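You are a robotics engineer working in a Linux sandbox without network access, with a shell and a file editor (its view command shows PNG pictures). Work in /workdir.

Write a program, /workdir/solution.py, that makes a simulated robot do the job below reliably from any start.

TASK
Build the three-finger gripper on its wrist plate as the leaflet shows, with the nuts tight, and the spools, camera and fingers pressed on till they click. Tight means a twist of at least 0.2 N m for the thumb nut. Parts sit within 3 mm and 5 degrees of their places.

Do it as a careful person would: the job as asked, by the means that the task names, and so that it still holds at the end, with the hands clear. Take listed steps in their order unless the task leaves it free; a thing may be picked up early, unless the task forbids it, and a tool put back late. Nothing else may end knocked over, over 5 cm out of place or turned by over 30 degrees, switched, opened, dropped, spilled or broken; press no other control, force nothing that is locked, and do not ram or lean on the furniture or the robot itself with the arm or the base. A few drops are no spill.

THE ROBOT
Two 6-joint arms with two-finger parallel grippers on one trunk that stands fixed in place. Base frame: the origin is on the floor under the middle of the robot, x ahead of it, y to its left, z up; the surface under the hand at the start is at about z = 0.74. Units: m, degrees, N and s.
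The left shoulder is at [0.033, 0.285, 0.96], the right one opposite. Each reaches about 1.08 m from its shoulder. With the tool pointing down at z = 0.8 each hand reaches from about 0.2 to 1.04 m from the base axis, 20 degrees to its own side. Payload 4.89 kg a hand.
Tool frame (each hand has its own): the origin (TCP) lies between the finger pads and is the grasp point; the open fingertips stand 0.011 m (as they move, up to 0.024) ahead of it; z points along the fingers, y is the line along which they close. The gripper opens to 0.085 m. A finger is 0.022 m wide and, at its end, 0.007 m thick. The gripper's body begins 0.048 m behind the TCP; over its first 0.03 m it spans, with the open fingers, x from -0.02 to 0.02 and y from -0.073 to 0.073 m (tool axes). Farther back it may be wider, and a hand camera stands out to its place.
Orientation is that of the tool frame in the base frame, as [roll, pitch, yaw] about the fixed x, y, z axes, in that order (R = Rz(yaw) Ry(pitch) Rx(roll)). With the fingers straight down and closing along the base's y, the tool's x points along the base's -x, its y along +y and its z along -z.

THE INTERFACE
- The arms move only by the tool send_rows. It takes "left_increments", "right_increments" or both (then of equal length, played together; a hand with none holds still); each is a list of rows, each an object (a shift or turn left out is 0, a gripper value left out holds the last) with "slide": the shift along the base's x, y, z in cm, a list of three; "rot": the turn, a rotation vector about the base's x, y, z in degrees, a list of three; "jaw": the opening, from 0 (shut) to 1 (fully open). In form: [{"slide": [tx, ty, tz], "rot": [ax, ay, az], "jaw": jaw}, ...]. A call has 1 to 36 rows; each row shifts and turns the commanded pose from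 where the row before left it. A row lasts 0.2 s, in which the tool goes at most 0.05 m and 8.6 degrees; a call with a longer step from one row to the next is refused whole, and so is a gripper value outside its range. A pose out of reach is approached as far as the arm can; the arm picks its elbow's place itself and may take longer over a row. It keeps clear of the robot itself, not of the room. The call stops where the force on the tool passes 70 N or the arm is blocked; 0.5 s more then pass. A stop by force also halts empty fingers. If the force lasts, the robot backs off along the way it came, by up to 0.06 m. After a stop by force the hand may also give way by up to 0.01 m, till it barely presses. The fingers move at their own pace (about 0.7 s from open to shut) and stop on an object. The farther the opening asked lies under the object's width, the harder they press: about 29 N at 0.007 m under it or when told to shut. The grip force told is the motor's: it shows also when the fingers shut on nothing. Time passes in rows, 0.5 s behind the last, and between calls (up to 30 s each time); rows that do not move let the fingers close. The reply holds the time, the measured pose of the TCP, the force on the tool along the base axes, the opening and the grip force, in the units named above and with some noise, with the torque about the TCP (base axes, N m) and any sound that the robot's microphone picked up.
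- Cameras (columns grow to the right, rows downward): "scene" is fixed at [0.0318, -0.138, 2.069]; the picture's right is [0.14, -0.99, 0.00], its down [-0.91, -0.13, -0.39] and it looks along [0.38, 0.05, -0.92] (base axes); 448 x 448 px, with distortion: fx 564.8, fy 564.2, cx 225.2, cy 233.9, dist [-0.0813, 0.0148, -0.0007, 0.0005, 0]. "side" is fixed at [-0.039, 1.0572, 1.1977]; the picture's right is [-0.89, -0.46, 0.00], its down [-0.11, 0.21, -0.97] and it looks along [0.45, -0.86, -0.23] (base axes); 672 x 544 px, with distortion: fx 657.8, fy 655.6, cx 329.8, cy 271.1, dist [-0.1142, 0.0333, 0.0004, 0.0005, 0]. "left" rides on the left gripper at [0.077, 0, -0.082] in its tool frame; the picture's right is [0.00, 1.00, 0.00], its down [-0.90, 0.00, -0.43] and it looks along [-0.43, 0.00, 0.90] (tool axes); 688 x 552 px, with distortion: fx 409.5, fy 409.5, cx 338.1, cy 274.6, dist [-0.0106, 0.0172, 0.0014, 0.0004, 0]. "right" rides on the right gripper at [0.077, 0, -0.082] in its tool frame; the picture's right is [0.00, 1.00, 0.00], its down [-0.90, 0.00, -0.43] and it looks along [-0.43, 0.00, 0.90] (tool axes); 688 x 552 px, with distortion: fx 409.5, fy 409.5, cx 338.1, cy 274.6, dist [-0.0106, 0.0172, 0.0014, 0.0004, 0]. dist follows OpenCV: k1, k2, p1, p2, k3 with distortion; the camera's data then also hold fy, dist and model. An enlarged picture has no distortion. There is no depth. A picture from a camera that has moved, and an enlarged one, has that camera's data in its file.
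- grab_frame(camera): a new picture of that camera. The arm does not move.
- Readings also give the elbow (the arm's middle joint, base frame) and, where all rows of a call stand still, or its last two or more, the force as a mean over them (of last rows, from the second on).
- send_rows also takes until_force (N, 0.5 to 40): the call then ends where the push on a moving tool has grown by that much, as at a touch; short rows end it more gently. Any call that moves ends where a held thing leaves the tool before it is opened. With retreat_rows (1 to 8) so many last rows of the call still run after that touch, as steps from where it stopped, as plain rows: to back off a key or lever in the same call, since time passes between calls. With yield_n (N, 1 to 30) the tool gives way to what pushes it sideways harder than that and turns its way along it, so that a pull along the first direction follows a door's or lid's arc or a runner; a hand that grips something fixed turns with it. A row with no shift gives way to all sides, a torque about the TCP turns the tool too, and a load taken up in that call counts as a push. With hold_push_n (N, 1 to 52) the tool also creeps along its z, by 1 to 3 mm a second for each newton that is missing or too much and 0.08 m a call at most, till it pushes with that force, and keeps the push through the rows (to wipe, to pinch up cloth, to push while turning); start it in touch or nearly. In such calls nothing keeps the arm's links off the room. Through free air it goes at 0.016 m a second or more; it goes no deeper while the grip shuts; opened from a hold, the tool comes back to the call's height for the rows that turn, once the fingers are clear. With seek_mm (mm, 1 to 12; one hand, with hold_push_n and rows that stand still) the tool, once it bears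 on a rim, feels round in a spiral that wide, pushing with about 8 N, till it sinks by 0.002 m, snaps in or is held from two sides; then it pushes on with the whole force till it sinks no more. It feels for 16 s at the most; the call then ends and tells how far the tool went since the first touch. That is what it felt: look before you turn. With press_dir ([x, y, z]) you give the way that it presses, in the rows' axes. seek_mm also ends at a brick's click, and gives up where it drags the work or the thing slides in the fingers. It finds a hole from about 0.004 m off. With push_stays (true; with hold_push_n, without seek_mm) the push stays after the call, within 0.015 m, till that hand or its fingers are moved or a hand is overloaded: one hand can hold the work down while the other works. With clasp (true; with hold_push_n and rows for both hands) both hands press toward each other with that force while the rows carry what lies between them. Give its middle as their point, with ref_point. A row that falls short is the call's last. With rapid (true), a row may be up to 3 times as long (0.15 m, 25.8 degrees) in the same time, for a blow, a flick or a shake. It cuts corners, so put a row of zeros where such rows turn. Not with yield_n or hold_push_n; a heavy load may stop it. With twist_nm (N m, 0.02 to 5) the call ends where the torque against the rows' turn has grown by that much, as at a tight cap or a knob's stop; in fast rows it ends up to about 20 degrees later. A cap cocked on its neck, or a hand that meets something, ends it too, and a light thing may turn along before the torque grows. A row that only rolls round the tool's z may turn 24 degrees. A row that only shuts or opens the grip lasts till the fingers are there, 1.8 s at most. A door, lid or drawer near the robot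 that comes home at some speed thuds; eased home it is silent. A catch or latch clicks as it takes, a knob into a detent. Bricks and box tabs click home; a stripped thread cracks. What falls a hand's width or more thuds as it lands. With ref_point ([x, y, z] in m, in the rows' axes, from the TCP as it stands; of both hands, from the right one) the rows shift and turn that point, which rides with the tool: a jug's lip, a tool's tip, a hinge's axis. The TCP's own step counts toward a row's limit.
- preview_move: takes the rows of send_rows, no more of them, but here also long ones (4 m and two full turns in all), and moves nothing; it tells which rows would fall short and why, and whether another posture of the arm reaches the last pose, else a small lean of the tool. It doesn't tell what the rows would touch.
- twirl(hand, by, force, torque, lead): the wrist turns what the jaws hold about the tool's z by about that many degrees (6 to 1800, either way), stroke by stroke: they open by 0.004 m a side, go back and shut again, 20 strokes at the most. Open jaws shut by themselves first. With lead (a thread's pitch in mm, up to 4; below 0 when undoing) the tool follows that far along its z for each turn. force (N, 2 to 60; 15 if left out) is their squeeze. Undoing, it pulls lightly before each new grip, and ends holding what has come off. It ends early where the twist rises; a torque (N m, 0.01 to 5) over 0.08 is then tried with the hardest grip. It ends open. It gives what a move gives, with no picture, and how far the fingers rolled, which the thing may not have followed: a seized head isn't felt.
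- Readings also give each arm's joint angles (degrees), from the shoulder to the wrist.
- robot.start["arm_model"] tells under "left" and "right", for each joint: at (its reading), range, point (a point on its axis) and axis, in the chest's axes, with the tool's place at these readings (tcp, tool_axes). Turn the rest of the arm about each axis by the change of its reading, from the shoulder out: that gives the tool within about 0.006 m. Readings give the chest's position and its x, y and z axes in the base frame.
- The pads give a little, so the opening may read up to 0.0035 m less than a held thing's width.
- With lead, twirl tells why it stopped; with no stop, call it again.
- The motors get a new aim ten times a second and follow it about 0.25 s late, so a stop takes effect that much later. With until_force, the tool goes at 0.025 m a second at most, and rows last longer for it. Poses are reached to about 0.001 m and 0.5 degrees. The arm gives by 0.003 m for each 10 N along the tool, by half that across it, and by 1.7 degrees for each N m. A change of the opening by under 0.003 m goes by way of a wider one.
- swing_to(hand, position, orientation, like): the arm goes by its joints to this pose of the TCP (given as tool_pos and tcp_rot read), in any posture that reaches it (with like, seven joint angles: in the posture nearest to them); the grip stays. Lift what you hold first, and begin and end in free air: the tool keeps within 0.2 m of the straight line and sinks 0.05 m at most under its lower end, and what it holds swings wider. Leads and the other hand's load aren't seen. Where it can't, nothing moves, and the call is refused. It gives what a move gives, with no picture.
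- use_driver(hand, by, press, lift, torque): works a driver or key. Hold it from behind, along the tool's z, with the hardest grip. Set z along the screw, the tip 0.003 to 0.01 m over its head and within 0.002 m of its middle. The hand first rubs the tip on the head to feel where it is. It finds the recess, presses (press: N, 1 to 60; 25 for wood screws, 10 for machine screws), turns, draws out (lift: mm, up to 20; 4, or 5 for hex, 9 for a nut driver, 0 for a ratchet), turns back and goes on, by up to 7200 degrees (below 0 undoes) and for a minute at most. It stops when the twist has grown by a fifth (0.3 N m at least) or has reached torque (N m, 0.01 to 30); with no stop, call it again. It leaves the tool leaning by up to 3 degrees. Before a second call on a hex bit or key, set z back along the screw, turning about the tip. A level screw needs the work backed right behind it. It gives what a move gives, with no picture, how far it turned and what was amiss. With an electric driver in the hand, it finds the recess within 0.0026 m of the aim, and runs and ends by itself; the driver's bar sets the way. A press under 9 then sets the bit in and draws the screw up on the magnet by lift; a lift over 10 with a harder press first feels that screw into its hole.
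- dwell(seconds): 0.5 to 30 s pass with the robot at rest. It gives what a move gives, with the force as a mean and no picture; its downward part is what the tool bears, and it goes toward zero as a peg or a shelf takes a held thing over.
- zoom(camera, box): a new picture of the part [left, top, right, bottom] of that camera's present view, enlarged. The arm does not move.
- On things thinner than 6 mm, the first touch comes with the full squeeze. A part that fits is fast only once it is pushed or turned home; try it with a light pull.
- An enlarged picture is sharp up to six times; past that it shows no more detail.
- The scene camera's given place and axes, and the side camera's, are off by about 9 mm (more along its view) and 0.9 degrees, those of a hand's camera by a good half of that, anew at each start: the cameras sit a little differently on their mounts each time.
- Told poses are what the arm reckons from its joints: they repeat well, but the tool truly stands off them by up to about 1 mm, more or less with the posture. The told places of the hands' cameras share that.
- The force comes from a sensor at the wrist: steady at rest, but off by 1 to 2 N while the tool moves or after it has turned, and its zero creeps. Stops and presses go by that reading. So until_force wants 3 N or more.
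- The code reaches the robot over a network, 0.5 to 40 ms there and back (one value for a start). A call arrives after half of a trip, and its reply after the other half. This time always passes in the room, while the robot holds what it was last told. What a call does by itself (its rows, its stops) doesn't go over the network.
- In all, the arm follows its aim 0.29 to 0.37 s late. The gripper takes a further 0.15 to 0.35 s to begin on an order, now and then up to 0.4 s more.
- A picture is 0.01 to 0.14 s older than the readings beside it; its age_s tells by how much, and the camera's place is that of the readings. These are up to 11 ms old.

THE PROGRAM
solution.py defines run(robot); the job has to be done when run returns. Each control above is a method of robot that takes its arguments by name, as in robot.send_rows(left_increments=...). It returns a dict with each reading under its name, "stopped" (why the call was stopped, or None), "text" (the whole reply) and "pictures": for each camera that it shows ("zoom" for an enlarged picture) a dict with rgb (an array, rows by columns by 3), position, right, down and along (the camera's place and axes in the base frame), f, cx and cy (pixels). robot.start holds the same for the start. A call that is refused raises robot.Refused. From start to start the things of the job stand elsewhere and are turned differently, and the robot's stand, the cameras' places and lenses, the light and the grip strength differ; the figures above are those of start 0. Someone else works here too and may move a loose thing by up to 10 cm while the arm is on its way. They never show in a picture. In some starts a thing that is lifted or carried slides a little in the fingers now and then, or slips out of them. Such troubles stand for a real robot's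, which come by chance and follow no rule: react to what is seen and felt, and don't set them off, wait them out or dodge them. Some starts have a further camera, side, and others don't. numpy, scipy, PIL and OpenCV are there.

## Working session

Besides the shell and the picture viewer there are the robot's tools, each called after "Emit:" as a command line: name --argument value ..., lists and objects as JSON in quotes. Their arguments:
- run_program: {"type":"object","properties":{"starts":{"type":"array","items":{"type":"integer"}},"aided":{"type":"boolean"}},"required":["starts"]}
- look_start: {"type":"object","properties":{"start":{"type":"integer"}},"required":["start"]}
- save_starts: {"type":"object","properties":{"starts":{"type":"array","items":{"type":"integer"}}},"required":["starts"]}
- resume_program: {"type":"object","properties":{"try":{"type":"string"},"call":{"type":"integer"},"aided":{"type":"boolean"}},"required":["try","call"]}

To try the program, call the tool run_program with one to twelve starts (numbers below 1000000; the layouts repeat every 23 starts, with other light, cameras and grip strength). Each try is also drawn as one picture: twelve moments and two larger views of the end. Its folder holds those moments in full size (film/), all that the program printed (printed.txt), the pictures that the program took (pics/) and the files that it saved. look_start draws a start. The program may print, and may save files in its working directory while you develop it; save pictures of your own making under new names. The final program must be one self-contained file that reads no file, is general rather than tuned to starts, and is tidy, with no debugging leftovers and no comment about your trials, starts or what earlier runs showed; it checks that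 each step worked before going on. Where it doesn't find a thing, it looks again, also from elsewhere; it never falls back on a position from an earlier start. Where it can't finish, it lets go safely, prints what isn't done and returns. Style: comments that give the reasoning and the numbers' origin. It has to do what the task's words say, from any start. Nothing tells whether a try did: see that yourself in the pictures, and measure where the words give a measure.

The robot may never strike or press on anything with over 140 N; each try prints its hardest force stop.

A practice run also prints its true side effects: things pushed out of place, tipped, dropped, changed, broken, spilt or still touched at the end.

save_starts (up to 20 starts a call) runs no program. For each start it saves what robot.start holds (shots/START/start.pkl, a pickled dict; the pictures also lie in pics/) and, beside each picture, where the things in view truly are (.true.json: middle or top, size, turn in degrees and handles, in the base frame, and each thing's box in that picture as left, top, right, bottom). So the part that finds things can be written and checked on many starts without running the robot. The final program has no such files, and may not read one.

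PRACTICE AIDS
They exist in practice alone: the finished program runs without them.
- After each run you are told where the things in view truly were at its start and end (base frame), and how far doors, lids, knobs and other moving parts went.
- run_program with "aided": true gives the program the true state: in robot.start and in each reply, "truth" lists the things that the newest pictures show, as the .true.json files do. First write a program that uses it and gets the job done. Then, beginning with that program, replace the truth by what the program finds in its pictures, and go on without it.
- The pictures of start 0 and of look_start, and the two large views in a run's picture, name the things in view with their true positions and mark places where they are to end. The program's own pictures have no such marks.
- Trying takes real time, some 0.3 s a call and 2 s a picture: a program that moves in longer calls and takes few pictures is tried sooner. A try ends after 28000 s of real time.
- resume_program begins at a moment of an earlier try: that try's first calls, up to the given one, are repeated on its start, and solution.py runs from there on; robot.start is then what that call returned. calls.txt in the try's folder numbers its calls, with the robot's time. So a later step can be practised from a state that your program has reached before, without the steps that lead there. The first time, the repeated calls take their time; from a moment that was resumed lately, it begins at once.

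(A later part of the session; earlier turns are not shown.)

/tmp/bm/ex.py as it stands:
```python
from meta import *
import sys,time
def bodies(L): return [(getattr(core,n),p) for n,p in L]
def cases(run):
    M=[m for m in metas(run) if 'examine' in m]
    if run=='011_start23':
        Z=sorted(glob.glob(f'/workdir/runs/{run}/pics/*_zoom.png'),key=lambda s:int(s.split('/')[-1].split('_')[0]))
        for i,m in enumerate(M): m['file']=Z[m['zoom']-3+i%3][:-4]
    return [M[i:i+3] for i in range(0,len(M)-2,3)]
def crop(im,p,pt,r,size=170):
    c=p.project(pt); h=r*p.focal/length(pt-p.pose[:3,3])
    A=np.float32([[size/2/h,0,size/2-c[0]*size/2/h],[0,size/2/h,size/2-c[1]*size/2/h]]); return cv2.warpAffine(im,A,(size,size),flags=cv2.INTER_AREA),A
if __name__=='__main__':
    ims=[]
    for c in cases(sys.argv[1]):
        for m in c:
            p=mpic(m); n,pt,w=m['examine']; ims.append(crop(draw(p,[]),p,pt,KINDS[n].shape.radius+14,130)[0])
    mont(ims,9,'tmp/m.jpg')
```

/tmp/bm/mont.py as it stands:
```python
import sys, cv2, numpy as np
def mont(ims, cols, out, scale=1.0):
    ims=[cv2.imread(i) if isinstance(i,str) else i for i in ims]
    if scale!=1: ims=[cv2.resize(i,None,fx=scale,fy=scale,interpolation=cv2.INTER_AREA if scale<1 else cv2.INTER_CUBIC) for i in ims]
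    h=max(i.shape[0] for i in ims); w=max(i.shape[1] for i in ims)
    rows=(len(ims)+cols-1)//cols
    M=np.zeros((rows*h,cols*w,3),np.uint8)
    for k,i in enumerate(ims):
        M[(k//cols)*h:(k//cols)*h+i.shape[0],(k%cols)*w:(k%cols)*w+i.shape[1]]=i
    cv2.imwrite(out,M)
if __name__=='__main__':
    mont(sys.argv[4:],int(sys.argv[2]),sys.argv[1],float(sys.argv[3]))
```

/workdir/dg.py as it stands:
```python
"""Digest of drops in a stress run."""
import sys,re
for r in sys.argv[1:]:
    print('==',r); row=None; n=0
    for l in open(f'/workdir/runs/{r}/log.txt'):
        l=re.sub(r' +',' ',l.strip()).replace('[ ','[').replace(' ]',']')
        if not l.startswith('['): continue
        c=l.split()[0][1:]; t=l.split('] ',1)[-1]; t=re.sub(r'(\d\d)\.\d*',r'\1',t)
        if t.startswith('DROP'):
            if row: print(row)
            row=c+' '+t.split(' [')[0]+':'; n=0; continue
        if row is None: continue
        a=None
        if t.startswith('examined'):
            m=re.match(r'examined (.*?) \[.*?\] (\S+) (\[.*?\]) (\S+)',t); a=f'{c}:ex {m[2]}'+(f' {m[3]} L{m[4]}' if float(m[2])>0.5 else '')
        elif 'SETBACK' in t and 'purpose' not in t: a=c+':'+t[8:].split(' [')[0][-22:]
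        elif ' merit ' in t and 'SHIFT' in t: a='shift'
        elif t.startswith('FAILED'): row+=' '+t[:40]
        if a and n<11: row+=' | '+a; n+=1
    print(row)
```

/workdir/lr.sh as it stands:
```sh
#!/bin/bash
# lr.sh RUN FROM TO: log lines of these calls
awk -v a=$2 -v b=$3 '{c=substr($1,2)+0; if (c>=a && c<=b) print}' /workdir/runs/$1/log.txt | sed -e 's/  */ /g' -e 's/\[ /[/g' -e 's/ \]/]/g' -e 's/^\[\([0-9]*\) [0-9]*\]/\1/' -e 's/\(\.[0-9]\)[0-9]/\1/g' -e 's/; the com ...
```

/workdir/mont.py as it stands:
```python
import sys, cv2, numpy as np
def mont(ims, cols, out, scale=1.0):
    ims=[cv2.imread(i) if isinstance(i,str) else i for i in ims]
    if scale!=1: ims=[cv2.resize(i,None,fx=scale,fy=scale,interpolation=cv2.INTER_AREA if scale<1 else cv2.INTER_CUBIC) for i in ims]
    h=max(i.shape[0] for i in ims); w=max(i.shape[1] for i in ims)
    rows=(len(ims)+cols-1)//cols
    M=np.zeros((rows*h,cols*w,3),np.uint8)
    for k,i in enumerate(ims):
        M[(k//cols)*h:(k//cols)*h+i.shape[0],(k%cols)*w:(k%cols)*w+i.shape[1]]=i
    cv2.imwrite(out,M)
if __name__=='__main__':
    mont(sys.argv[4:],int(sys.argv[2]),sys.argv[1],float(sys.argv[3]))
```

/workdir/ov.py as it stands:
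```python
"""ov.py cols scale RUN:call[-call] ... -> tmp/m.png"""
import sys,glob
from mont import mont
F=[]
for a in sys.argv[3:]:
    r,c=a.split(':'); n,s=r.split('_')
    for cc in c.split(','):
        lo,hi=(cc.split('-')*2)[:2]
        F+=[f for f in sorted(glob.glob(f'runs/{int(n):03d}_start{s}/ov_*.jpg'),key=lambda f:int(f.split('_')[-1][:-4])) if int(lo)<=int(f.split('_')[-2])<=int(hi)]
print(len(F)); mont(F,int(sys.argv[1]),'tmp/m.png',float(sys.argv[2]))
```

Emit:
run_program --starts '[1,2,4,7,9,12]'

```text
start 1: the program ran to its end; ended at 666 s after 271 calls; force stops 0; side effects: none; picture: runs/019_start1/film.png
truly, at the start (base frame, m): servo motor middle [0.549, -0.071, 0.762], turned 105.0 degrees; spacer pillar middle [0.443, -0.273, 0.761], turned 63.0 degrees; servo motor middle [0.58, 0.056, 0.762], turned 34.0 degrees; spacer pillar middle [0.378, -0.22, 0.761], turned 173.0 degrees; servo motor middle [0.344, -0.041, 0.762], turned -80.0 degrees; spacer pillar middle [0.33, 0.07, 0.761], turned 38.0 degrees; palm plate middle [0.544, -0.406, 0.753], turned -116.0 degrees; finger tip middle [0.489, -0.047, 0.752], turned -179.0 degrees; finger tip middle [0.389, -0.179, 0.752], turned -106.0 degrees; finger tip middle [0.402, -0.109, 0.752], turned -150.0 degrees; tendon spool middle [0.604, -0.026, 0.746], turned 38.0 degrees; tendon spool middle [0.656, 0.149, 0.746], turned -5.0 degrees; tendon spool middle [0.484, 0.112, 0.746], turned 134.0 degrees; thumb nut middle [0.605, -0.525, 0.751], turned 96.0 degrees; thumb nut middle [0.288, -0.387, 0.751], turned 9.0 degrees; thumb nut middle [0.472, -0.649, 0.751], turned -159.0 degrees
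truly, at the end (base frame, m): servo motor middle [0.549, -0.071, 0.762], turned 105.0 degrees; spacer pillar middle [0.479, -0.256, 0.789], turned 63.0 degrees; servo motor middle [0.58, 0.056, 0.762], turned 34.0 degrees; spacer pillar middle [0.56, -0.199, 0.789], turned 174.0 degrees; servo motor middle [0.344, -0.041, 0.762], turned -80.0 degrees; spacer pillar middle [0.479, -0.143, 0.789], turned 8.0 degrees; palm plate middle [0.519, -0.2, 0.823], turned -90.0 degrees; finger tip middle [0.489, -0.047, 0.752], turned -179.0 degrees; finger tip middle [0.389, -0.179, 0.752], turned -106.0 degrees; finger tip middle [0.402, -0.109, 0.752], turned -150.0 degrees; tendon spool middle [0.604, -0.026, 0.746], turned 38.0 degrees; tendon spool middle [0.656, 0.149, 0.746], turned -5.0 degrees; tendon spool middle [0.484, 0.112, 0.746], turned 134.0 degrees; thumb nut middle [0.605, -0.525, 0.751], turned 96.0 degrees; thumb nut middle [0.288, -0.387, 0.751], turned 9.0 degrees; thumb nut middle [0.472, -0.649, 0.751], turned -159.0 degrees
camera: dropped on purpose
thumb: dropped on purpose
finger: dropped on purpose
finger: dropped on purpose
Not fitted: servo, servo, servo, spool, spool, spool, thumb nut, thumb nut, thumb nut, finger tip, finger tip, finger tip

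start 2: the program ran to its end; ended at 537 s after 232 calls; force stops 0; side effects: none; picture: runs/019_start2/film.png
truly, at the start (base frame, m): servo motor middle [0.644, -0.034, 0.762], turned 173.0 degrees; spacer pillar middle [0.388, -0.04, 0.761], turned 105.0 degrees; servo motor middle [0.699, 0.106, 0.762], turned -78.0 degrees; spacer pillar middle [0.456, 0.047, 0.761], turned 37.0 degrees; servo motor middle [0.436, -0.128, 0.762], turned 158.0 degrees; spacer pillar middle [0.549, 0.121, 0.761], turned -25.0 degrees; palm plate middle [0.536, -0.375, 0.753], turned 114.0 degrees; finger tip middle [0.657, 0.174, 0.752], turned 8.0 degrees; finger tip middle [0.593, 0.132, 0.752], turned -177.0 degrees; finger tip middle [0.418, 0.085, 0.752], turned -3.0 degrees; tendon spool middle [0.596, -0.165, 0.746], turned 108.0 degrees; tendon spool middle [0.359, 0.1, 0.746], turned 115.0 degrees; tendon spool middle [0.353, -0.106, 0.746], turned -124.0 degrees; thumb nut middle [0.336, -0.397, 0.751], turned -88.0 degrees; thumb nut middle [0.44, -0.25, 0.751], turned 85.0 degrees; thumb nut middle [0.592, -0.514, 0.751], turned -91.0 degrees
truly, at the end (base frame, m): servo motor middle [0.644, -0.034, 0.762], turned 173.0 degrees; spacer pillar middle [0.56, -0.199, 0.789], turned 91.0 degrees; servo motor middle [0.699, 0.106, 0.762], turned -78.0 degrees; spacer pillar middle [0.479, -0.256, 0.789], turned -8.0 degrees; servo motor middle [0.436, -0.128, 0.762], turned 158.0 degrees; spacer pillar middle [0.479, -0.144, 0.789], turned -55.0 degrees; palm plate middle [0.519, -0.199, 0.823], turned -90.0 degrees; finger tip middle [0.657, 0.174, 0.752], turned 8.0 degrees; finger tip middle [0.593, 0.132, 0.752], turned -177.0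 degrees; finger tip middle [0.418, 0.085, 0.752], turned -3.0 degrees; tendon spool middle [0.596, -0.165, 0.746], turned 108.0 degrees; tendon spool middle [0.359, 0.1, 0.746], turned 115.0 degrees; tendon spool middle [0.353, -0.106, 0.746], turned -124.0 degrees; thumb nut middle [0.336, -0.397, 0.751], turned -88.0 degrees; thumb nut middle [0.44, -0.25, 0.751], turned 85.0 degrees; thumb nut middle [0.592, -0.514, 0.751], turned -91.0 degrees
camera: dropped on purpose
thumb: dropped on purpose
finger: dropped on purpose
finger: dropped on purpose
Not fitted: servo, servo, servo, spool, spool, spool, thumb nut, thumb nut, thumb nut, finger tip, finger tip, finger tip

start 4: the program ran to its end; ended at 548 s after 199 calls; force stops 0; side effects: none; picture: runs/019_start4/film.png
truly, at the start (base frame, m): servo motor middle [0.266, -0.224, 0.762], turned -96.0 degrees; spacer pillar middle [0.582, -0.11, 0.761], turned 113.0 degrees; servo motor middle [0.308, -0.036, 0.762], turned -119.0 degrees; spacer pillar middle [0.249, -0.062, 0.761], turned -130.0 degrees; servo motor middle [0.529, -0.046, 0.762], turned 89.0 degrees; spacer pillar middle [0.501, 0.183, 0.761], turned 4.0 degrees; palm plate middle [0.528, -0.28, 0.753], turned 141.0 degrees; finger tip middle [0.456, 0.129, 0.752], turned -180.0 degrees; finger tip middle [0.391, -0.039, 0.752], turned -71.0 degrees; finger tip middle [0.251, -0.008, 0.752], turned -176.0 degrees; tendon spool middle [0.449, 0.257, 0.746], turned 168.0 degrees; tendon spool middle [0.27, 0.248, 0.746], turned -89.0 degrees; tendon spool middle [0.286, 0.191, 0.746], turned 40.0 degrees; thumb nut middle [0.246, -0.28, 0.751], turned 31.0 degrees; thumb nut middle [0.341, -0.449, 0.751],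 turned 14.0 degrees; thumb nut middle [0.315, -0.147, 0.751], turned -148.0 degrees
truly, at the end (base frame, m): servo motor middle [0.266, -0.224, 0.762], turned -96.0 degrees; spacer pillar middle [0.429, -0.156, 0.789], turned 113.0 degrees; servo motor middle [0.353, 0.074, 0.762], turned -120.0 degrees; spacer pillar middle [0.429, -0.044, 0.789], turned -145.0 degrees; servo motor middle [0.529, -0.046, 0.762], turned 89.0 degrees; spacer pillar middle [0.51, -0.1, 0.789], turned -26.0 degrees; palm plate middle [0.469, -0.1, 0.823], turned -90.0 degrees; finger tip middle [0.456, 0.129, 0.752], turned -180.0 degrees; finger tip middle [0.391, -0.039, 0.752], turned -71.0 degrees; finger tip middle [0.251, -0.008, 0.752], turned -176.0 degrees; tendon spool middle [0.449, 0.257, 0.746], turned 168.0 degrees; tendon spool middle [0.27, 0.248, 0.746], turned -89.0 degrees; tendon spool middle [0.286, 0.191, 0.746], turned 40.0 degrees; thumb nut middle [0.246, -0.28, 0.751], turned 31.0 degrees; thumb nut middle [0.341, -0.449, 0.751], turned 14.0 degrees; thumb nut middle [0.315, -0.147, 0.751], turned -148.0 degrees
thumb: dropped on purpose
finger: dropped on purpose
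finger: the fingers cannot get at it
finger: the fingers cannot get at it
finger: the fingers cannot get at it
Not fitted: servo, servo, servo, spool, spool, spool, thumb nut, thumb nut, thumb nut, finger, finger tip, finger tip, finger tip

start 7: the program ran to its end; ended at 528 s after 222 calls; force stops 0; side effects: none; picture: runs/019_start7/film.png
truly, at the start (base frame, m): servo motor middle [0.57, -0.062, 0.762], turned -75.0 degrees; spacer pillar middle [0.781, 0.142, 0.761], turned 59.0 degrees; servo motor middle [0.519, -0.121, 0.762], turned -28.0 degrees; spacer pillar middle [0.75, -0.145, 0.761], turned 157.0 degrees; servo motor middle [0.513, 0.046, 0.762], turned -54.0 degrees; spacer pillar middle [0.635, 0.186, 0.761], turned -20.0 degrees; palm plate middle [0.643, -0.355, 0.753], turned -138.0 degrees; finger tip middle [0.747, -0.035, 0.752], turned -112.0 degrees; finger tip middle [0.785, 0.054, 0.752], turned 5.0 degrees; finger tip middle [0.426, 0.09, 0.752], turned 115.0 degrees; tendon spool middle [0.629, 0.091, 0.746], turned 134.0 degrees; tendon spool middle [0.565, -0.016, 0.746], turned -124.0 degrees; tendon spool middle [0.507, -0.178, 0.746], turned 93.0 degrees; thumb nut middle [0.436, -0.409, 0.751], turned -30.0 degrees; thumb nut middle [0.413, -0.183, 0.751], turned 75.0 degrees; thumb nut middle [0.431, -0.496, 0.751], turned -49.0 degrees
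truly, at the end (base frame, m): servo motor middle [0.57, -0.062, 0.762], turned -75.0 degrees; spacer pillar middle [0.579, -0.206, 0.789], turned 30.0 degrees; servo motor middle [0.519, -0.121, 0.762], turned -28.0 degrees; spacer pillar middle [0.66, -0.149, 0.789], turned 157.0 degrees; servo motor middle [0.513, 0.046, 0.762], turned -54.0 degrees; spacer pillar middle [0.579, -0.094, 0.789], turned -50.0 degrees; palm plate middle [0.619, -0.15, 0.823], turned -90.0 degrees; finger tip middle [0.747, -0.035, 0.752], turned -112.0 degrees; finger tip middle [0.785, 0.054, 0.752], turned 5.0 degrees; finger tip middle [0.426, 0.09, 0.752], turned 115.0 degrees; tendon spool middle [0.629, 0.091, 0.746], turned 134.0 degrees; tendon spool middle [0.565, -0.016, 0.746], turned -124.0 degrees; tendon spool middle [0.507, -0.178, 0.746], turned 93.0 degrees; thumb nut middle [0.436, -0.409, 0.751], turned -30.0 degrees; thumb nut middle [0.413, -0.183, 0.751], turned 75.0 degrees; thumb nut middle [0.431, -0.496, 0.751], turned -49.0 degrees
camera: dropped on purpose
thumb: dropped on purpose
finger: dropped on purpose
finger: dropped on purpose
Not fitted: servo, servo, servo, spool, spool, spool, thumb nut, thumb nut, thumb nut, finger tip, finger tip, finger tip

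start 9: the program ran to its end; ended at 536 s after 231 calls; force stops 0; side effects: none; picture: runs/019_start9/film.png
truly, at the start (base frame, m): servo motor middle [0.38, -0.228, 0.762], turned 135.0 degrees; spacer pillar middle [0.389, -0.107, 0.761], turned -160.0 degrees; servo motor middle [0.513, 0.073, 0.762], turned 162.0 degrees; spacer pillar middle [0.637, 0.101, 0.761], turned 27.0 degrees; servo motor middle [0.546, 0.145, 0.762], turned -19.0 degrees; spacer pillar middle [0.344, 0.001, 0.761], turned 79.0 degrees; palm plate middle [0.665, -0.144, 0.753], turned 85.0 degrees; finger tip middle [0.402, -0.032, 0.752], turned 114.0 degrees; finger tip middle [0.721, -0.008, 0.752], turned 12.0 degrees; finger tip middle [0.843, 0.129, 0.752], turned -118.0 degrees; tendon spool middle [0.44, 0.193, 0.746], turned -135.0 degrees; tendon spool middle [0.623, 0.15, 0.746], turned -146.0 degrees; tendon spool middle [0.489, 0.24, 0.746], turned 179.0 degrees; thumb nut middle [0.502, -0.223, 0.751], turned -102.0 degrees; thumb nut middle [0.715, -0.337, 0.751], turned -120.0 degrees; thumb nut middle [0.505, -0.47, 0.751], turned -40.0 degrees
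truly, at the end (base frame, m): servo motor middle [0.38, -0.228, 0.762], turned 135.0 degrees; spacer pillar middle [0.529, -0.044, 0.789], turned -160.0 degrees; servo motor middle [0.513, 0.073, 0.762], turned 162.0 degrees; spacer pillar middle [0.611, -0.099, 0.789], turned 11.0 degrees; servo motor middle [0.546, 0.145, 0.762], turned -19.0 degrees; spacer pillar middle [0.529, -0.156, 0.789], turned 50.0 degrees; palm plate middle [0.569, -0.099, 0.823], turned -90.0 degrees; finger tip middle [0.402, -0.032, 0.752], turned 114.0 degrees; finger tip middle [0.721, -0.008, 0.752], turned 12.0 degrees; finger tip middle [0.843, 0.129, 0.752], turned -118.0 degrees; tendon spool middle [0.44, 0.193, 0.746], turned -135.0 degrees; tendon spool middle [0.623, 0.15, 0.746], turned -146.0 degrees; tendon spool middle [0.489, 0.24, 0.746], turned 179.0 degrees; thumb nut middle [0.557, -0.309, 0.751], turned 168.0 degrees; thumb nut middle [0.715, -0.337, 0.751], turned -120.0 degrees; thumb nut middle [0.505, -0.47, 0.751], turned -40.0 degrees
camera: dropped on purpose
thumb: dropped on purpose
finger: dropped on purpose
Not fitted: servo, servo, servo, spool, spool, spool, thumb nut, thumb nut, thumb nut, finger tip, finger tip, finger tip

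start 12: the program ran to its end; ended at 1135 s after 392 calls; force stops 0; side effects: none; picture: runs/019_start12/film.png
truly, at the start (base frame, m): servo motor middle [0.517, -0.267, 0.762], turned -37.0 degrees; spacer pillar middle [0.653, 0.188, 0.761], turned 154.0 degrees; servo motor middle [0.804, 0.123, 0.762], turned -68.0 degrees; spacer pillar middle [0.649, -0.221, 0.761], turned 96.0 degrees; servo motor middle [0.556, 0.072, 0.762], turned -173.0 degrees; spacer pillar middle [0.794, 0.031, 0.761], turned -85.0 degrees; palm plate middle [0.789, -0.184, 0.753], turned 57.0 degrees; finger tip middle [0.946, 0.123, 0.752], turned 102.0 degrees; finger tip middle [0.693, 0.22, 0.752], turned -79.0 degrees; finger tip middle [0.862, -0.026, 0.752], turned -151.0 degrees; tendon spool middle [0.65, 0.066, 0.746], turned 68.0 degrees; tendon spool middle [0.998, 0.231, 0.746], turned -4.0 degrees; tendon spool middle [0.811, -0.03, 0.746], turned 39.0 degrees; thumb nut middle [0.665, -0.271, 0.751], turned 114.0 degrees; thumb nut middle [0.505, -0.152, 0.751], turned 30.0 degrees; thumb nut middle [0.647, -0.168, 0.751], turned 5.0 degrees
truly, at the end (base frame, m): servo motor middle [0.517, -0.267, 0.762], turned -37.0 degrees; spacer pillar middle [0.679, -0.106, 0.789], turned 139.0 degrees; servo motor middle [0.804, 0.123, 0.762], turned -68.0 degrees; spacer pillar middle [0.76, -0.05, 0.789], turned 111.0 degrees; servo motor middle [0.556, 0.072, 0.762], turned -173.0 degrees; spacer pillar middle [0.679, 0.006, 0.789], turned -86.0 degrees; palm plate middle [0.718, -0.049, 0.823], turned -90.0 degrees; finger tip middle [0.946, 0.123, 0.752], turned 102.0 degrees; finger tip middle [0.693, 0.22, 0.752], turned -79.0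 degrees; finger tip middle [0.862, -0.026, 0.752], turned -151.0 degrees; tendon spool middle [0.65, 0.066, 0.746], turned 68.0 degrees; tendon spool middle [0.998, 0.231, 0.746], turned -4.0 degrees; tendon spool middle [0.811, -0.03, 0.746], turned 39.0 degrees; thumb nut middle [0.665, -0.271, 0.751], turned 114.0 degrees; thumb nut middle [0.505, -0.152, 0.751], turned 30.0 degrees; thumb nut middle [0.647, -0.168, 0.751], turned 5.0 degrees
thumb: dropped on purpose
finger: dropped on purpose
finger: the fingers did not get down beside it
finger: it is nowhere to be seen
finger: it is nowhere to be seen
finger: it is nowhere to be seen
Not fitted: servo, servo, servo, spool, spool, spool, thumb nut, thumb nut, thumb nut, finger, finger tip, finger tip, finger tip
```

```bash
cd /workdir && python3 dg.py 019_start{1,2,4,7,9,12} | cut -c1-260; for s in 1 2 4 7 9 12; do echo $s snaps $(grep -c "heard: snap" runs/019_start$s/log.txt) $(grep "clutter" runs/019_start$s/log.txt | sed 's/array//g; s/  */ /g' | cut -c1-200); done; grep -h -E "in hand|touch|seek|push" runs/019_start{1,2}/log.txt | grep -v send_rows | sed 's/  */ /g' | tail -32 | cut -c1-130
```

```text
== 019_start1
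87 DROP camera: | 100:ex 1.30 [439 -104 748] L180 | shift | shift
143 DROP thumb: | 156:ex 1.26 [441 -346 785] L0.00
174 DROP finger: | 194:ex 0.86 [495 -223 858] L179 | 206:ex 1.19 [496 -223 861] L0.11
225 DROP finger: | 245:ex 1.43 [661 -277 750] L79 | shift
== 019_start2
86 DROP camera: | 99:ex 1.87 [527 -389 748] L0.00
117 DROP thumb: | 130:ex 1.22 [453 -329 751] L90 | shift
161 DROP finger: | 174:ex 1.38 [450 -292 748] L90
193 DROP finger: | 206:ex 1.31 [474 -342 748] L90 | shift
== 019_start4
99 DROP thumb: | 112:ex 1.29 [385 -160 750] L89 | shift
142 DROP finger: | 155:ex 1.23 [474 -202 748] L90 | 174:ngers cannot get at it | 186:ex 1.28 [474 -201 748] L90 | 186:ngers cannot get at it | 198:ex 1.26 [474 -202 748] L90 | 198:ngers cannot get at it FAILED finger the finger could not be fi
== 019_start7
88 DROP camera: | 101:ex 1.81 [709 -87 748] L0.00
119 DROP thumb: | 132:ex 1.19 [574 -265 751] L90 | shift
163 DROP finger: | 176:ex 1.27 [593 -256 750] L79
195 DROP finger: | 208:ex 1.27 [607 -264 748] L90
== 019_start9
86 DROP camera: | 99:ex 1.95 [517 -297 748] L0.00
117 DROP thumb: | 137:ex 1.45 [433 -145 751] L90 | shift
181 DROP finger: | 194:ex 1.46 [508 -199 750] L79 | shift | shift
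== 019_start12
98 DROP thumb: | 111:ex 1.01 [628 -195 761] L77 | shift
142 DROP finger: | 155:ex 1.30 [750 -143 750] L79 | shift | 188:not get down beside it | 200:ex 0.32 | 206:ex 0.00 | 218:ex 0.00 | 255: is nowhere to be seen | 268:ex 0.34 | 274:ex 0.00 | 286:ex 0.56 [601 -164 785] L163 | 323: is nowhere to be seen FAILED fing
1 snaps 4 [32 178] found 20 clutter [([971., 199.]), ([ 616., -1221.]), ([ 616., 1419.]), ([-155., 460.]), ([ 125., -590.])]
2 snaps 4 [32 178] found 20 clutter [([971., 199.]), ([ 616., -1220.]), ([ 616., 1420.]), ([ 75., 480.]), ([ 125., -590.])]
4 snaps 3 [32 163] found 20 clutter [([996., 100.]), ([ 641., -1270.]), ([ 641., 1370.]), ([ 40., 530.]), ([ 140., -590.])]
7 snaps 4 [32 170] found 20 clutter [([922., 149.]), ([ 567., -1245.]), ([ 567., 1395.]), ([-160., 470.]), ([ 125., -590.])]
9 snaps 4 [32 167] found 20 clutter [([947., 100.]), ([ 592., -1270.]), ([ 592., 1370.]), ([ 25., 510.]), ([ 125., -590.])]
12 snaps 3 [32 166] found 20 clutter [([872., 50.]), ([ 517., -1295.]), ([ 517., 1345.]), ([ 55., 440.]), ([ 125., -590.])]
[66 412] touch [-0.01 -0.41 0.14] [ 0.05 0.06 -0.05]
[76 452] in hand [-0.44 0.31 0.67 -0.05 0.03 0.07] [-0.46 0.31 0.7 -0.04 0.02 0.07] [0.83 0.83] 
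[78 468] touch [ 0.41 -0.29 -0.47] [ 0.04 -0.07 -0.21]
[108 684] in hand [-0.43 -0.06 1.79 0.84 -0.6 -1.06] [-4.15 -0.35 6.37 -0.09 -1.79 0. ] [0.6 0.74] SLID
[121 764] in hand [-1.03 1.08 -0.49 0.92 3.04 -1.23] [-1.08 0.81 -0.45 0.66 3.67 0. ] [0.78 0.76] 
[132 800] in hand [-0.18 -0.57 0.23 0.03 -0.09 0. ] [-0.23 -0.57 0.3 0.03 -0.18 0. ] [0.98 0.98] 
[134 811] touch [-0.2 -0.37 -0.18] [-0.2 -0.06 0.23]
[163 931] in hand [-0.24 0.31 -0.04 0.09 -0.48 -0.06] [-0.74 0.31 -0.26 0.09 0.19 -0.19] [0.91 0.93] 
[165 945] touch [ 0.42 -0.29 -0.03] [-0.12 -0.03 -0.2 ]
[214 1217] in hand [-0.66 -0.13 0.34 -0.03 -0.1 -0.04] [-1.16 -0.12 0.99 -0.02 0.04 -0.02] [0.88 0.89] 
[216 1227] touch [ 0.5 -0.29 -0.57] [ 0.07 -0.13 -0.15]
[253 1348] in hand [-0.09 -0.33 0.19 -0.07 0.24 -0.06] [-0.06 -0.29 0.16 -0.08 0.14 -0.14] [0.83 0.84] 
[265 1389] in hand [-0.09 -0.44 0.11 -0.23 -0.3 0.17] [ 0. -0.43 0. -0.12 -0.43 0.28] [0.9 0.9] 
[267 1400] touch [0.69 0.12 0.18] [-0.13 -0.25 -0.03]
[39 224] in hand [ 0.07 -0.17 -0.31 0.14 0.18 0. ] [ 0.15 -0.18 -0.4 0.14 0.16 0. ] [0.97 0.98] 
[41 246] touch [0.28 0.57 0.11] [0.13 0.16 0.06]
[51 289] in hand [ 0.39 -0.17 -0.2 -0.02 0.17 0. ] [ 0.46 -0.17 -0.28 -0.02 0.15 0. ] [0.97 0.97] 
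[53 309] touch [ 0.82 -0.07 -0.12] [ 0.13 0.01 -0.28]
[63 349] in hand [ 0.32 0.14 -0.41 0.2 0.1 0. ] [ 0.47 0.13 -0.57 0.19 0.02 0. ] [0.97 0.96] 
[65 370] touch [ 0.6 -0.06 0.15] [-0.15 0.18 -0.15]
[75 425] in hand [-0.18 -0.48 0.32 0.05 -0.15 0.1 ] [-0.18 -0.48 0.33 0.04 -0.16 0.1 ] [0.85 0.85] 
[77 441] touch [ 0.28 -0.45 -0.69] [ 0.19 -0.02 0.24]
[106 608] in hand [-0.11 -0.39 0.38 0.02 -0.05 0. ] [-0.17 -0.38 0.46 0.02 -0.13 0. ] [0.96 0.96] 
[108 624] touch [ 0.11 0.33 -0.34] [-0.02 -0.1 -0.21]
[138 803] in hand [-0.65 0.23 0.61 0.01 0.27 -0.01] [-0.7 0.16 0.53 -0.02 2.15 0.25] [0.77 0.8 ] 
[150 846] in hand [ 0.08 -0.55 -0.45 0.5 -0.82 0.17] [ 0.08 -0.48 -0.16 0.31 -1.02 0.09] [0.87 0.86] 
[152 859] touch [0.05 0.84 0.74] [ 0.13 -0.02 0.18]
[182 1010] in hand [ 0.25 -0.77 -0.76 -0.13 -0.48 -0.02] [ 0.61 -0.79 -1.13 -0.24 -0.98 -0.14] [0.85 0.84] 
[184 1022] touch [0.1 0.36 0.52] [-0.3 -0.02 -0.01]
[214 1188] in hand [-0.82 -0.05 -0.13 -0.24 0.45 0.44] [-0.8 0.19 0.35 0.02 1.3 -0.14] [0.77 0.76] 
[226 1228] in hand [-0.67 -1.26 -0.03 -0.42 0.11 0.21] [-1.26 -1.28 0.51 -0.17 0.87 0.53] [0.72 0.74] 
[228 1236] touch [ 0.25 -0.32 0.39] [-0.09 0.02 -0.3 ]
```

```bash
cd /workdir && ./lr.sh 019_start12 155 206; python3 ov.py 4 0.55 19_4:155-155 19_12:155-200
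```

```text
155 examined finger [746.3 -150.1 751.] 1.3 [750.0 -143.6 750.3] 79.8
155 finger right [722.7 -180.1 745.9] merit width 18 yaw -126.8 tilt 40.1 SHIFT
158 stray support 0.8
158 at hover: off [-0.2 0.0 0.] open 8 UNSEEN
162 put down at [754.1 -369.9 745.9] lean 79.8 tilt 39.7
164 in hand [-0.0 -0.0 0.6 0.4 -1.0 0.0] [-1.7 -0. 1.1 -0.0 3.1 -0.3] [0.9 0.8] 
166 down [-0.2 0.4 -0.3] [0.1 -0.2 0.2]
168 finger right [754.1 -369.9 745.9] merit width 18 yaw 60.0 tilt 49.8 
171 stray support 0.7
171 at hover: off [-0.1 0.1 0.] open 11 UNSEEN
177 in hand [-0.5 -0.0 -1.0 -0.1 -1.1 -0.1] [0.6 -0.1 -2.4 -0.0 -2.3 0.0] [0.9 0.8] 
177 host [-0.6 0.5 0.] 0.7
179  ['heard: snap']
179 touch [-0.3 0.3 0.2] [-0.0 -0.5 -0.3]
182 seen [0.7 0.8 -0.1] [-0.0 -0.6 -0.5] 0.9
182 finger right [586.7 -171.9 744.] merit width 18 yaw 0.2 tilt 0.0 
184 at hover: off [0. 0. 0.] open 11 UNSEEN
188 SETBACK the fingers did not get down beside it [588.8 -171.7 871.2]
200 examined finger [631.0 -151.6 751.] 0.3 [593.4 -153.8 783.3] 162.5
206 examined finger [582.2 -112.9 751.] 0.0 [582.2 -109.2 796.6] 0.0
18
```

View /workdir/tmp/m.png

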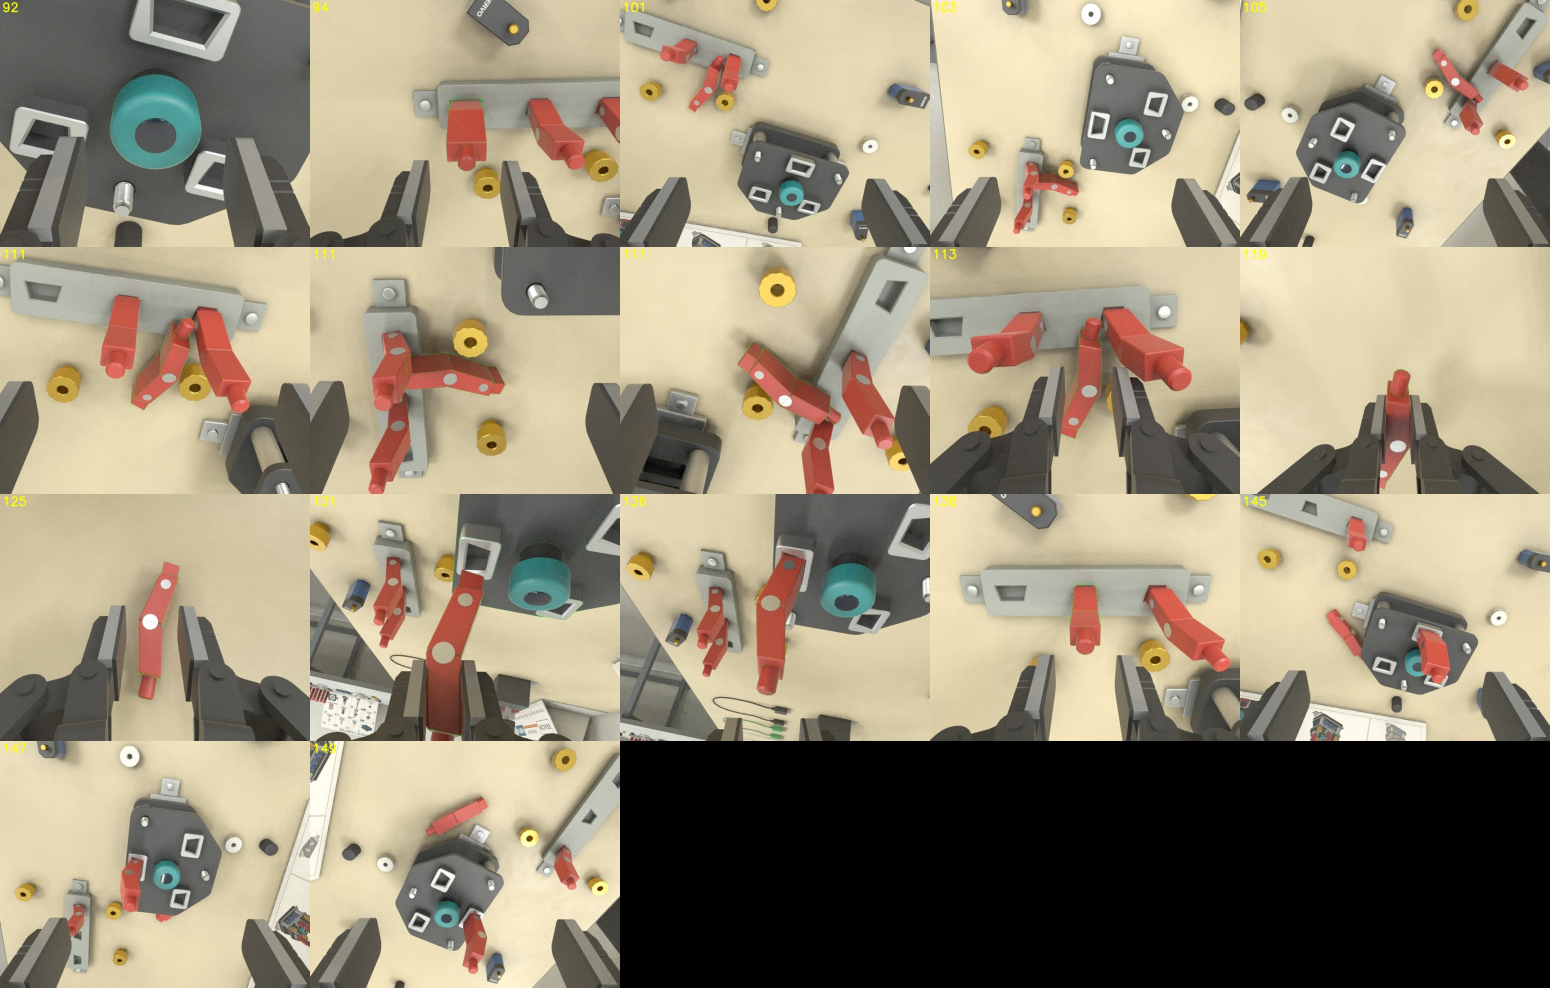

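```bash
cd /workdir && ./lr.sh 019_start12 92 150 | cut -c1-130; python3 ov.py 5 0.45 19_12:92-149
```

```text
92 seen [-0.7 0.4 0.1] [0.0 -0.0 -0.] 0.9
92 thumb right [586.7 -290.7 744.] merit width 24 yaw -1.4 tilt 0.0 
94 at hover: off [0.1 0.3 0.] open 11 
98 DROP thumb [666.7 -88.1 917.7] 7 13
98 SETBACK dropped on purpose [666.7 -88.1 917.7]
111 examined thumb [642.2 -200.7 751.] 1.0 [628.4 -195.1 761.3] 77.6
111 thumb right [670.2 -211.0 751.7] merit width 14.4 yaw -4.2 tilt 12.7 SHIFT
113 stray support 0.7
113 at hover: off [0.0 -0.1 0.] open 11.0 UNSEEN
117 put down at [750.9 -403.1 752.0] lean 90.1 tilt 0.1
119 in hand [-1.5 0.4 1.2 -0.2 -0.7 -0.0] [-1.9 0.4 1.6 -0.0 -1.0 -0.0] [0.7 0.7] 
121 down [0.4 0.0 -0.8] [-0.2 0.2 -0.1]
123 thumb right [750.9 -403.1 752.0] merit width 14.4 yaw 71.5 tilt 50.1 
125 stray support 0.7
125 at hover: off [0.1 1.2 0.] open 11.0 UNSEEN
131 in hand [-0.6 -0.0 0.2 0.8 0.1 0.6] [-1.7 -0.0 1.2 0.5 0.7 0.2] [0.8 0.8] SLID
131 host [0.2 0.7 0.] 0.8
133  ['heard: snap']
133 touch [-0.2 -1.0 0.3] [-0.1 -0.0 0.2]
136 seen [0.2 -0.2 -0.4] [-0.2 -0.0 0.6] 0.8
136 finger right [587.1 -230.1 744.] merit width 18 yaw -0.5 tilt 0.0 
138 at hover: off [-0.3 -0.1 0.] open 11 
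142 DROP finger [702.2 -82.5 935.5] 6 13
142 SETBACK dropped on purpose [702.2 -82.5 935.5]
17
```

View /workdir/tmp/m.png

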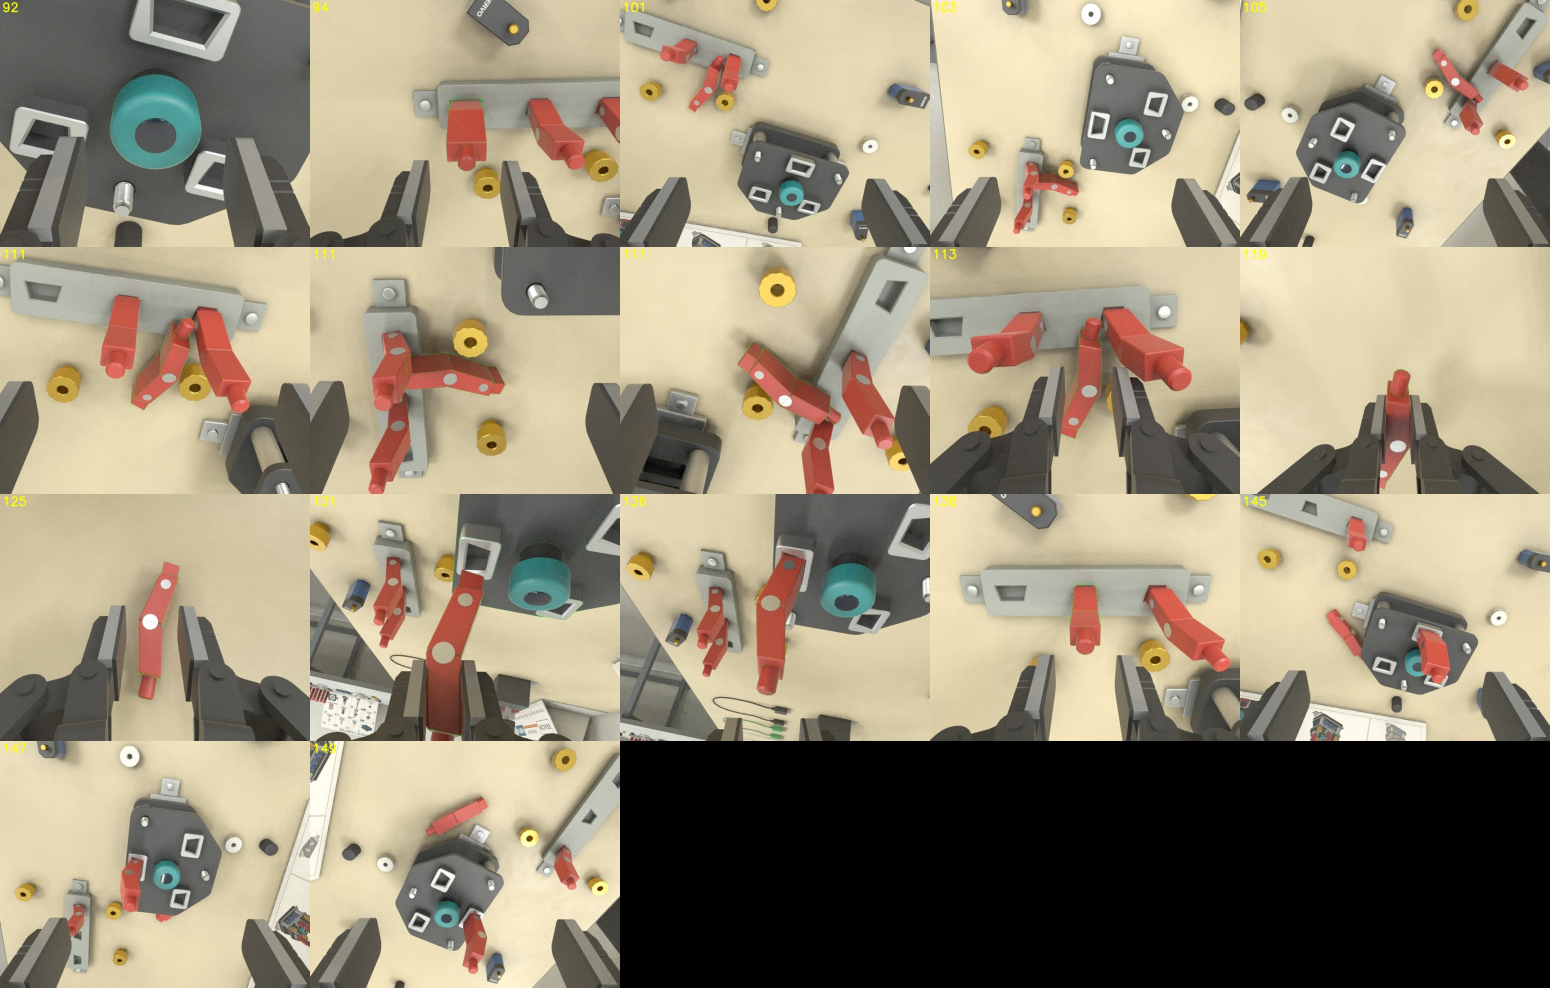

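```bash
cd /workdir && for r in runs/01[3579]_*; do grep -B2 "UNSEEN" $r/log.txt | awk -v r=$r '/stray support/{s=1} /UNSEEN/{if(!s) print r, prev; s=0} {prev=$0}' ; done | sed 's/  */ /g' | cut -c1-130; echo; grep -h "at hover" runs/01[3579]_*/log.txt | wc -l; cat td.py tb.py tp.py | head -90
```

```text
runs/015_start0 [1729 6705] finger left [ 486.31 -230.92 744. ] merit width 18 yaw -0.43 tilt 0.00 
runs/015_start10 [3873 11979] finger right [ 463.2 -109.95 740. ] merit width 18 yaw -0.00 tilt 0.00 
runs/015_start10 [4063 12806] finger right [538.75 33.26 740. ] merit width 18 yaw -120.00 tilt 0.00 
runs/015_start12 [575 1441] > send_rows ['hardest press of base, trunk or arm so far: 50 N']
runs/015_start12 [614 1549] > send_rows ['hardest press of base, trunk or arm so far: 50 N']
runs/015_start12 [632 1595] > send_rows ['hardest press of base, trunk or arm so far: 50 N']
runs/015_start4 [4067 11551] thumb right [ 336.24 -339.73 744. ] merit width 24 yaw -0.78 tilt 0.00 
runs/015_start4 [5192 15692] finger right [ 336.62 -279.48 744. ] merit width 18 yaw -1.29 tilt 0.00 
runs/015_start5 [1311 3210] thumb right [ 595.11 -531.98 740. ] merit width 24 yaw -30.00 tilt 0.00 
runs/015_start5 [1572 4138] finger right [ 593.76 -526.93 740. ] merit width 18 yaw -120.00 tilt 0.00 
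runs/015_start8 [1436 4419] finger right [ 614.14 -447.79 740. ] merit width 18 yaw -120.00 tilt 0.00 
runs/017_start6 [461 2741] finger right [ 677.14 -348.43 740. ] merit width 18 yaw 90.00 tilt 0.00 
runs/017_start6 [492 2980] finger right [ 673.44 -344.73 740. ] merit width 18 yaw -0.00 tilt 0.00 
runs/019_start12 [182 924] finger right [ 586.75 -171.94 744. ] merit width 18 yaw 0.20 tilt 0.00 
runs/019_start7 [157 871] finger right [ 486.56 -271.47 744. ] merit width 18 yaw 0.36 tilt 0.00 

835
from ex import *
C=pickle.load(open('tmp/cases.pkl','rb'))
def views(c):
    k=KINDS[c['name']]; known=bodies(c['metas'][0]['known']); return [Tones(mpic(m),c['wood'],known,k.side_tone) for m in c['metas']],k,known
if __name__=='__main__':
  for run,call in [(2,101),(2,2234),(4,48),(4,1521),(8,50),(10,167),(11,1293)]:
    c=[c for c in C if c['run']=='015_start%d'%run and c['call']==call][0]; V,k,known=views(c); t=time.time()
    s,p=identify(V,k,c['pt'],known); print(run,call,k.name,c['pt'].round(),'%.2f'%s,p.middle.round(1),lean(p.pose).round(),np.array([Outline(v.picture,*p.body,known).support() for v in V]),np.array([v.compare(*p.body,k.side_tone)[0] for v in V]),'%.0fs'%(time.time()-t))
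    pts=[min(v.spots(k.side_tone,12,30),key=lambda s:length(s[0]-c['pt']))[0] for v in V]; x=crossing([v.picture for v in V],pts)
    print('    crossing',x.round(1),[ (length(v.picture.project(x)-v.picture.project(q))*length(x-v.picture.pose[:3,3])/v.picture.focal).round(1) for v,q in zip(V,pts)])
"""tb.py: runs identify on recorded cases, in two processes."""
from td import *
from multiprocessing import Pool
cv2.setNumThreads(1)
def one(i):
    c=C[i]; V,k,known=views(c); t=time.time(); s,p=identify(V,k,c['pt'],known,known[:[b[0] for b in known].index(LEAFLET)+1] if LEAFLET in [b[0] for b in known] else known)
    return i,s,p.pose,time.time()-t,[Outline(v.picture,*p.body,known).support() for v in V],[v.compare(*p.body,k.side_tone)[0] for v in V]
if __name__=='__main__':
    sel=eval(sys.argv[1]); R=pickle.load(open('tmp/res.pkl','rb')) if len(sys.argv)>2 else {}
    with Pool(2) as P:
        for r in P.imap_unordered(one,sel): R[r[0]]=r[1:]; pickle.dump(R,open('tmp/res.pkl','wb'))
from td import *
R=pickle.load(open('tmp/res.pkl','rb')); ims=[]
f=eval('lambda i,c,s:'+(sys.argv[1] if len(sys.argv)>1 else 'True'))
for i in sorted(R):
    s,pose,t,sup,col=R[i]; c=C[i]
    if not f(i,c,s): continue
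    k=KINDS[c['name']]; part=Part(k,pose)
    print(i,c['run'][1:3],c['run'][9:],c['call'],c['name'],'%.2f>%.2f'%(c['old'],s),part.middle.round().astype(int),'L%.0f'%lean(pose),'%.2f %.2f %.0fs'%(np.mean(sup),np.mean(col),t))
    if len(sys.argv)>2:
        known=bodies(c['metas'][0]['known'])
        for m in c['metas'][:int(sys.argv[2])]:
            p=mpic(m); im,A=crop(draw(p,[]),p,part.middle,k.shape.radius+(10 if s>.5 else 25),130)
            if s>0:
              for x,y in (Outline(p,*part.body,known).at@A[:,:2].T+A[:,2]).round().astype(int).clip(0,129): im[y,x]=(0,255,0)
            cv2.putText(im,'%d %.1f'%(i,s),(2,12),0,.45,(0,255,255),1); ims.append(im)
if ims: mont(ims,12,'tmp/m.png')
```

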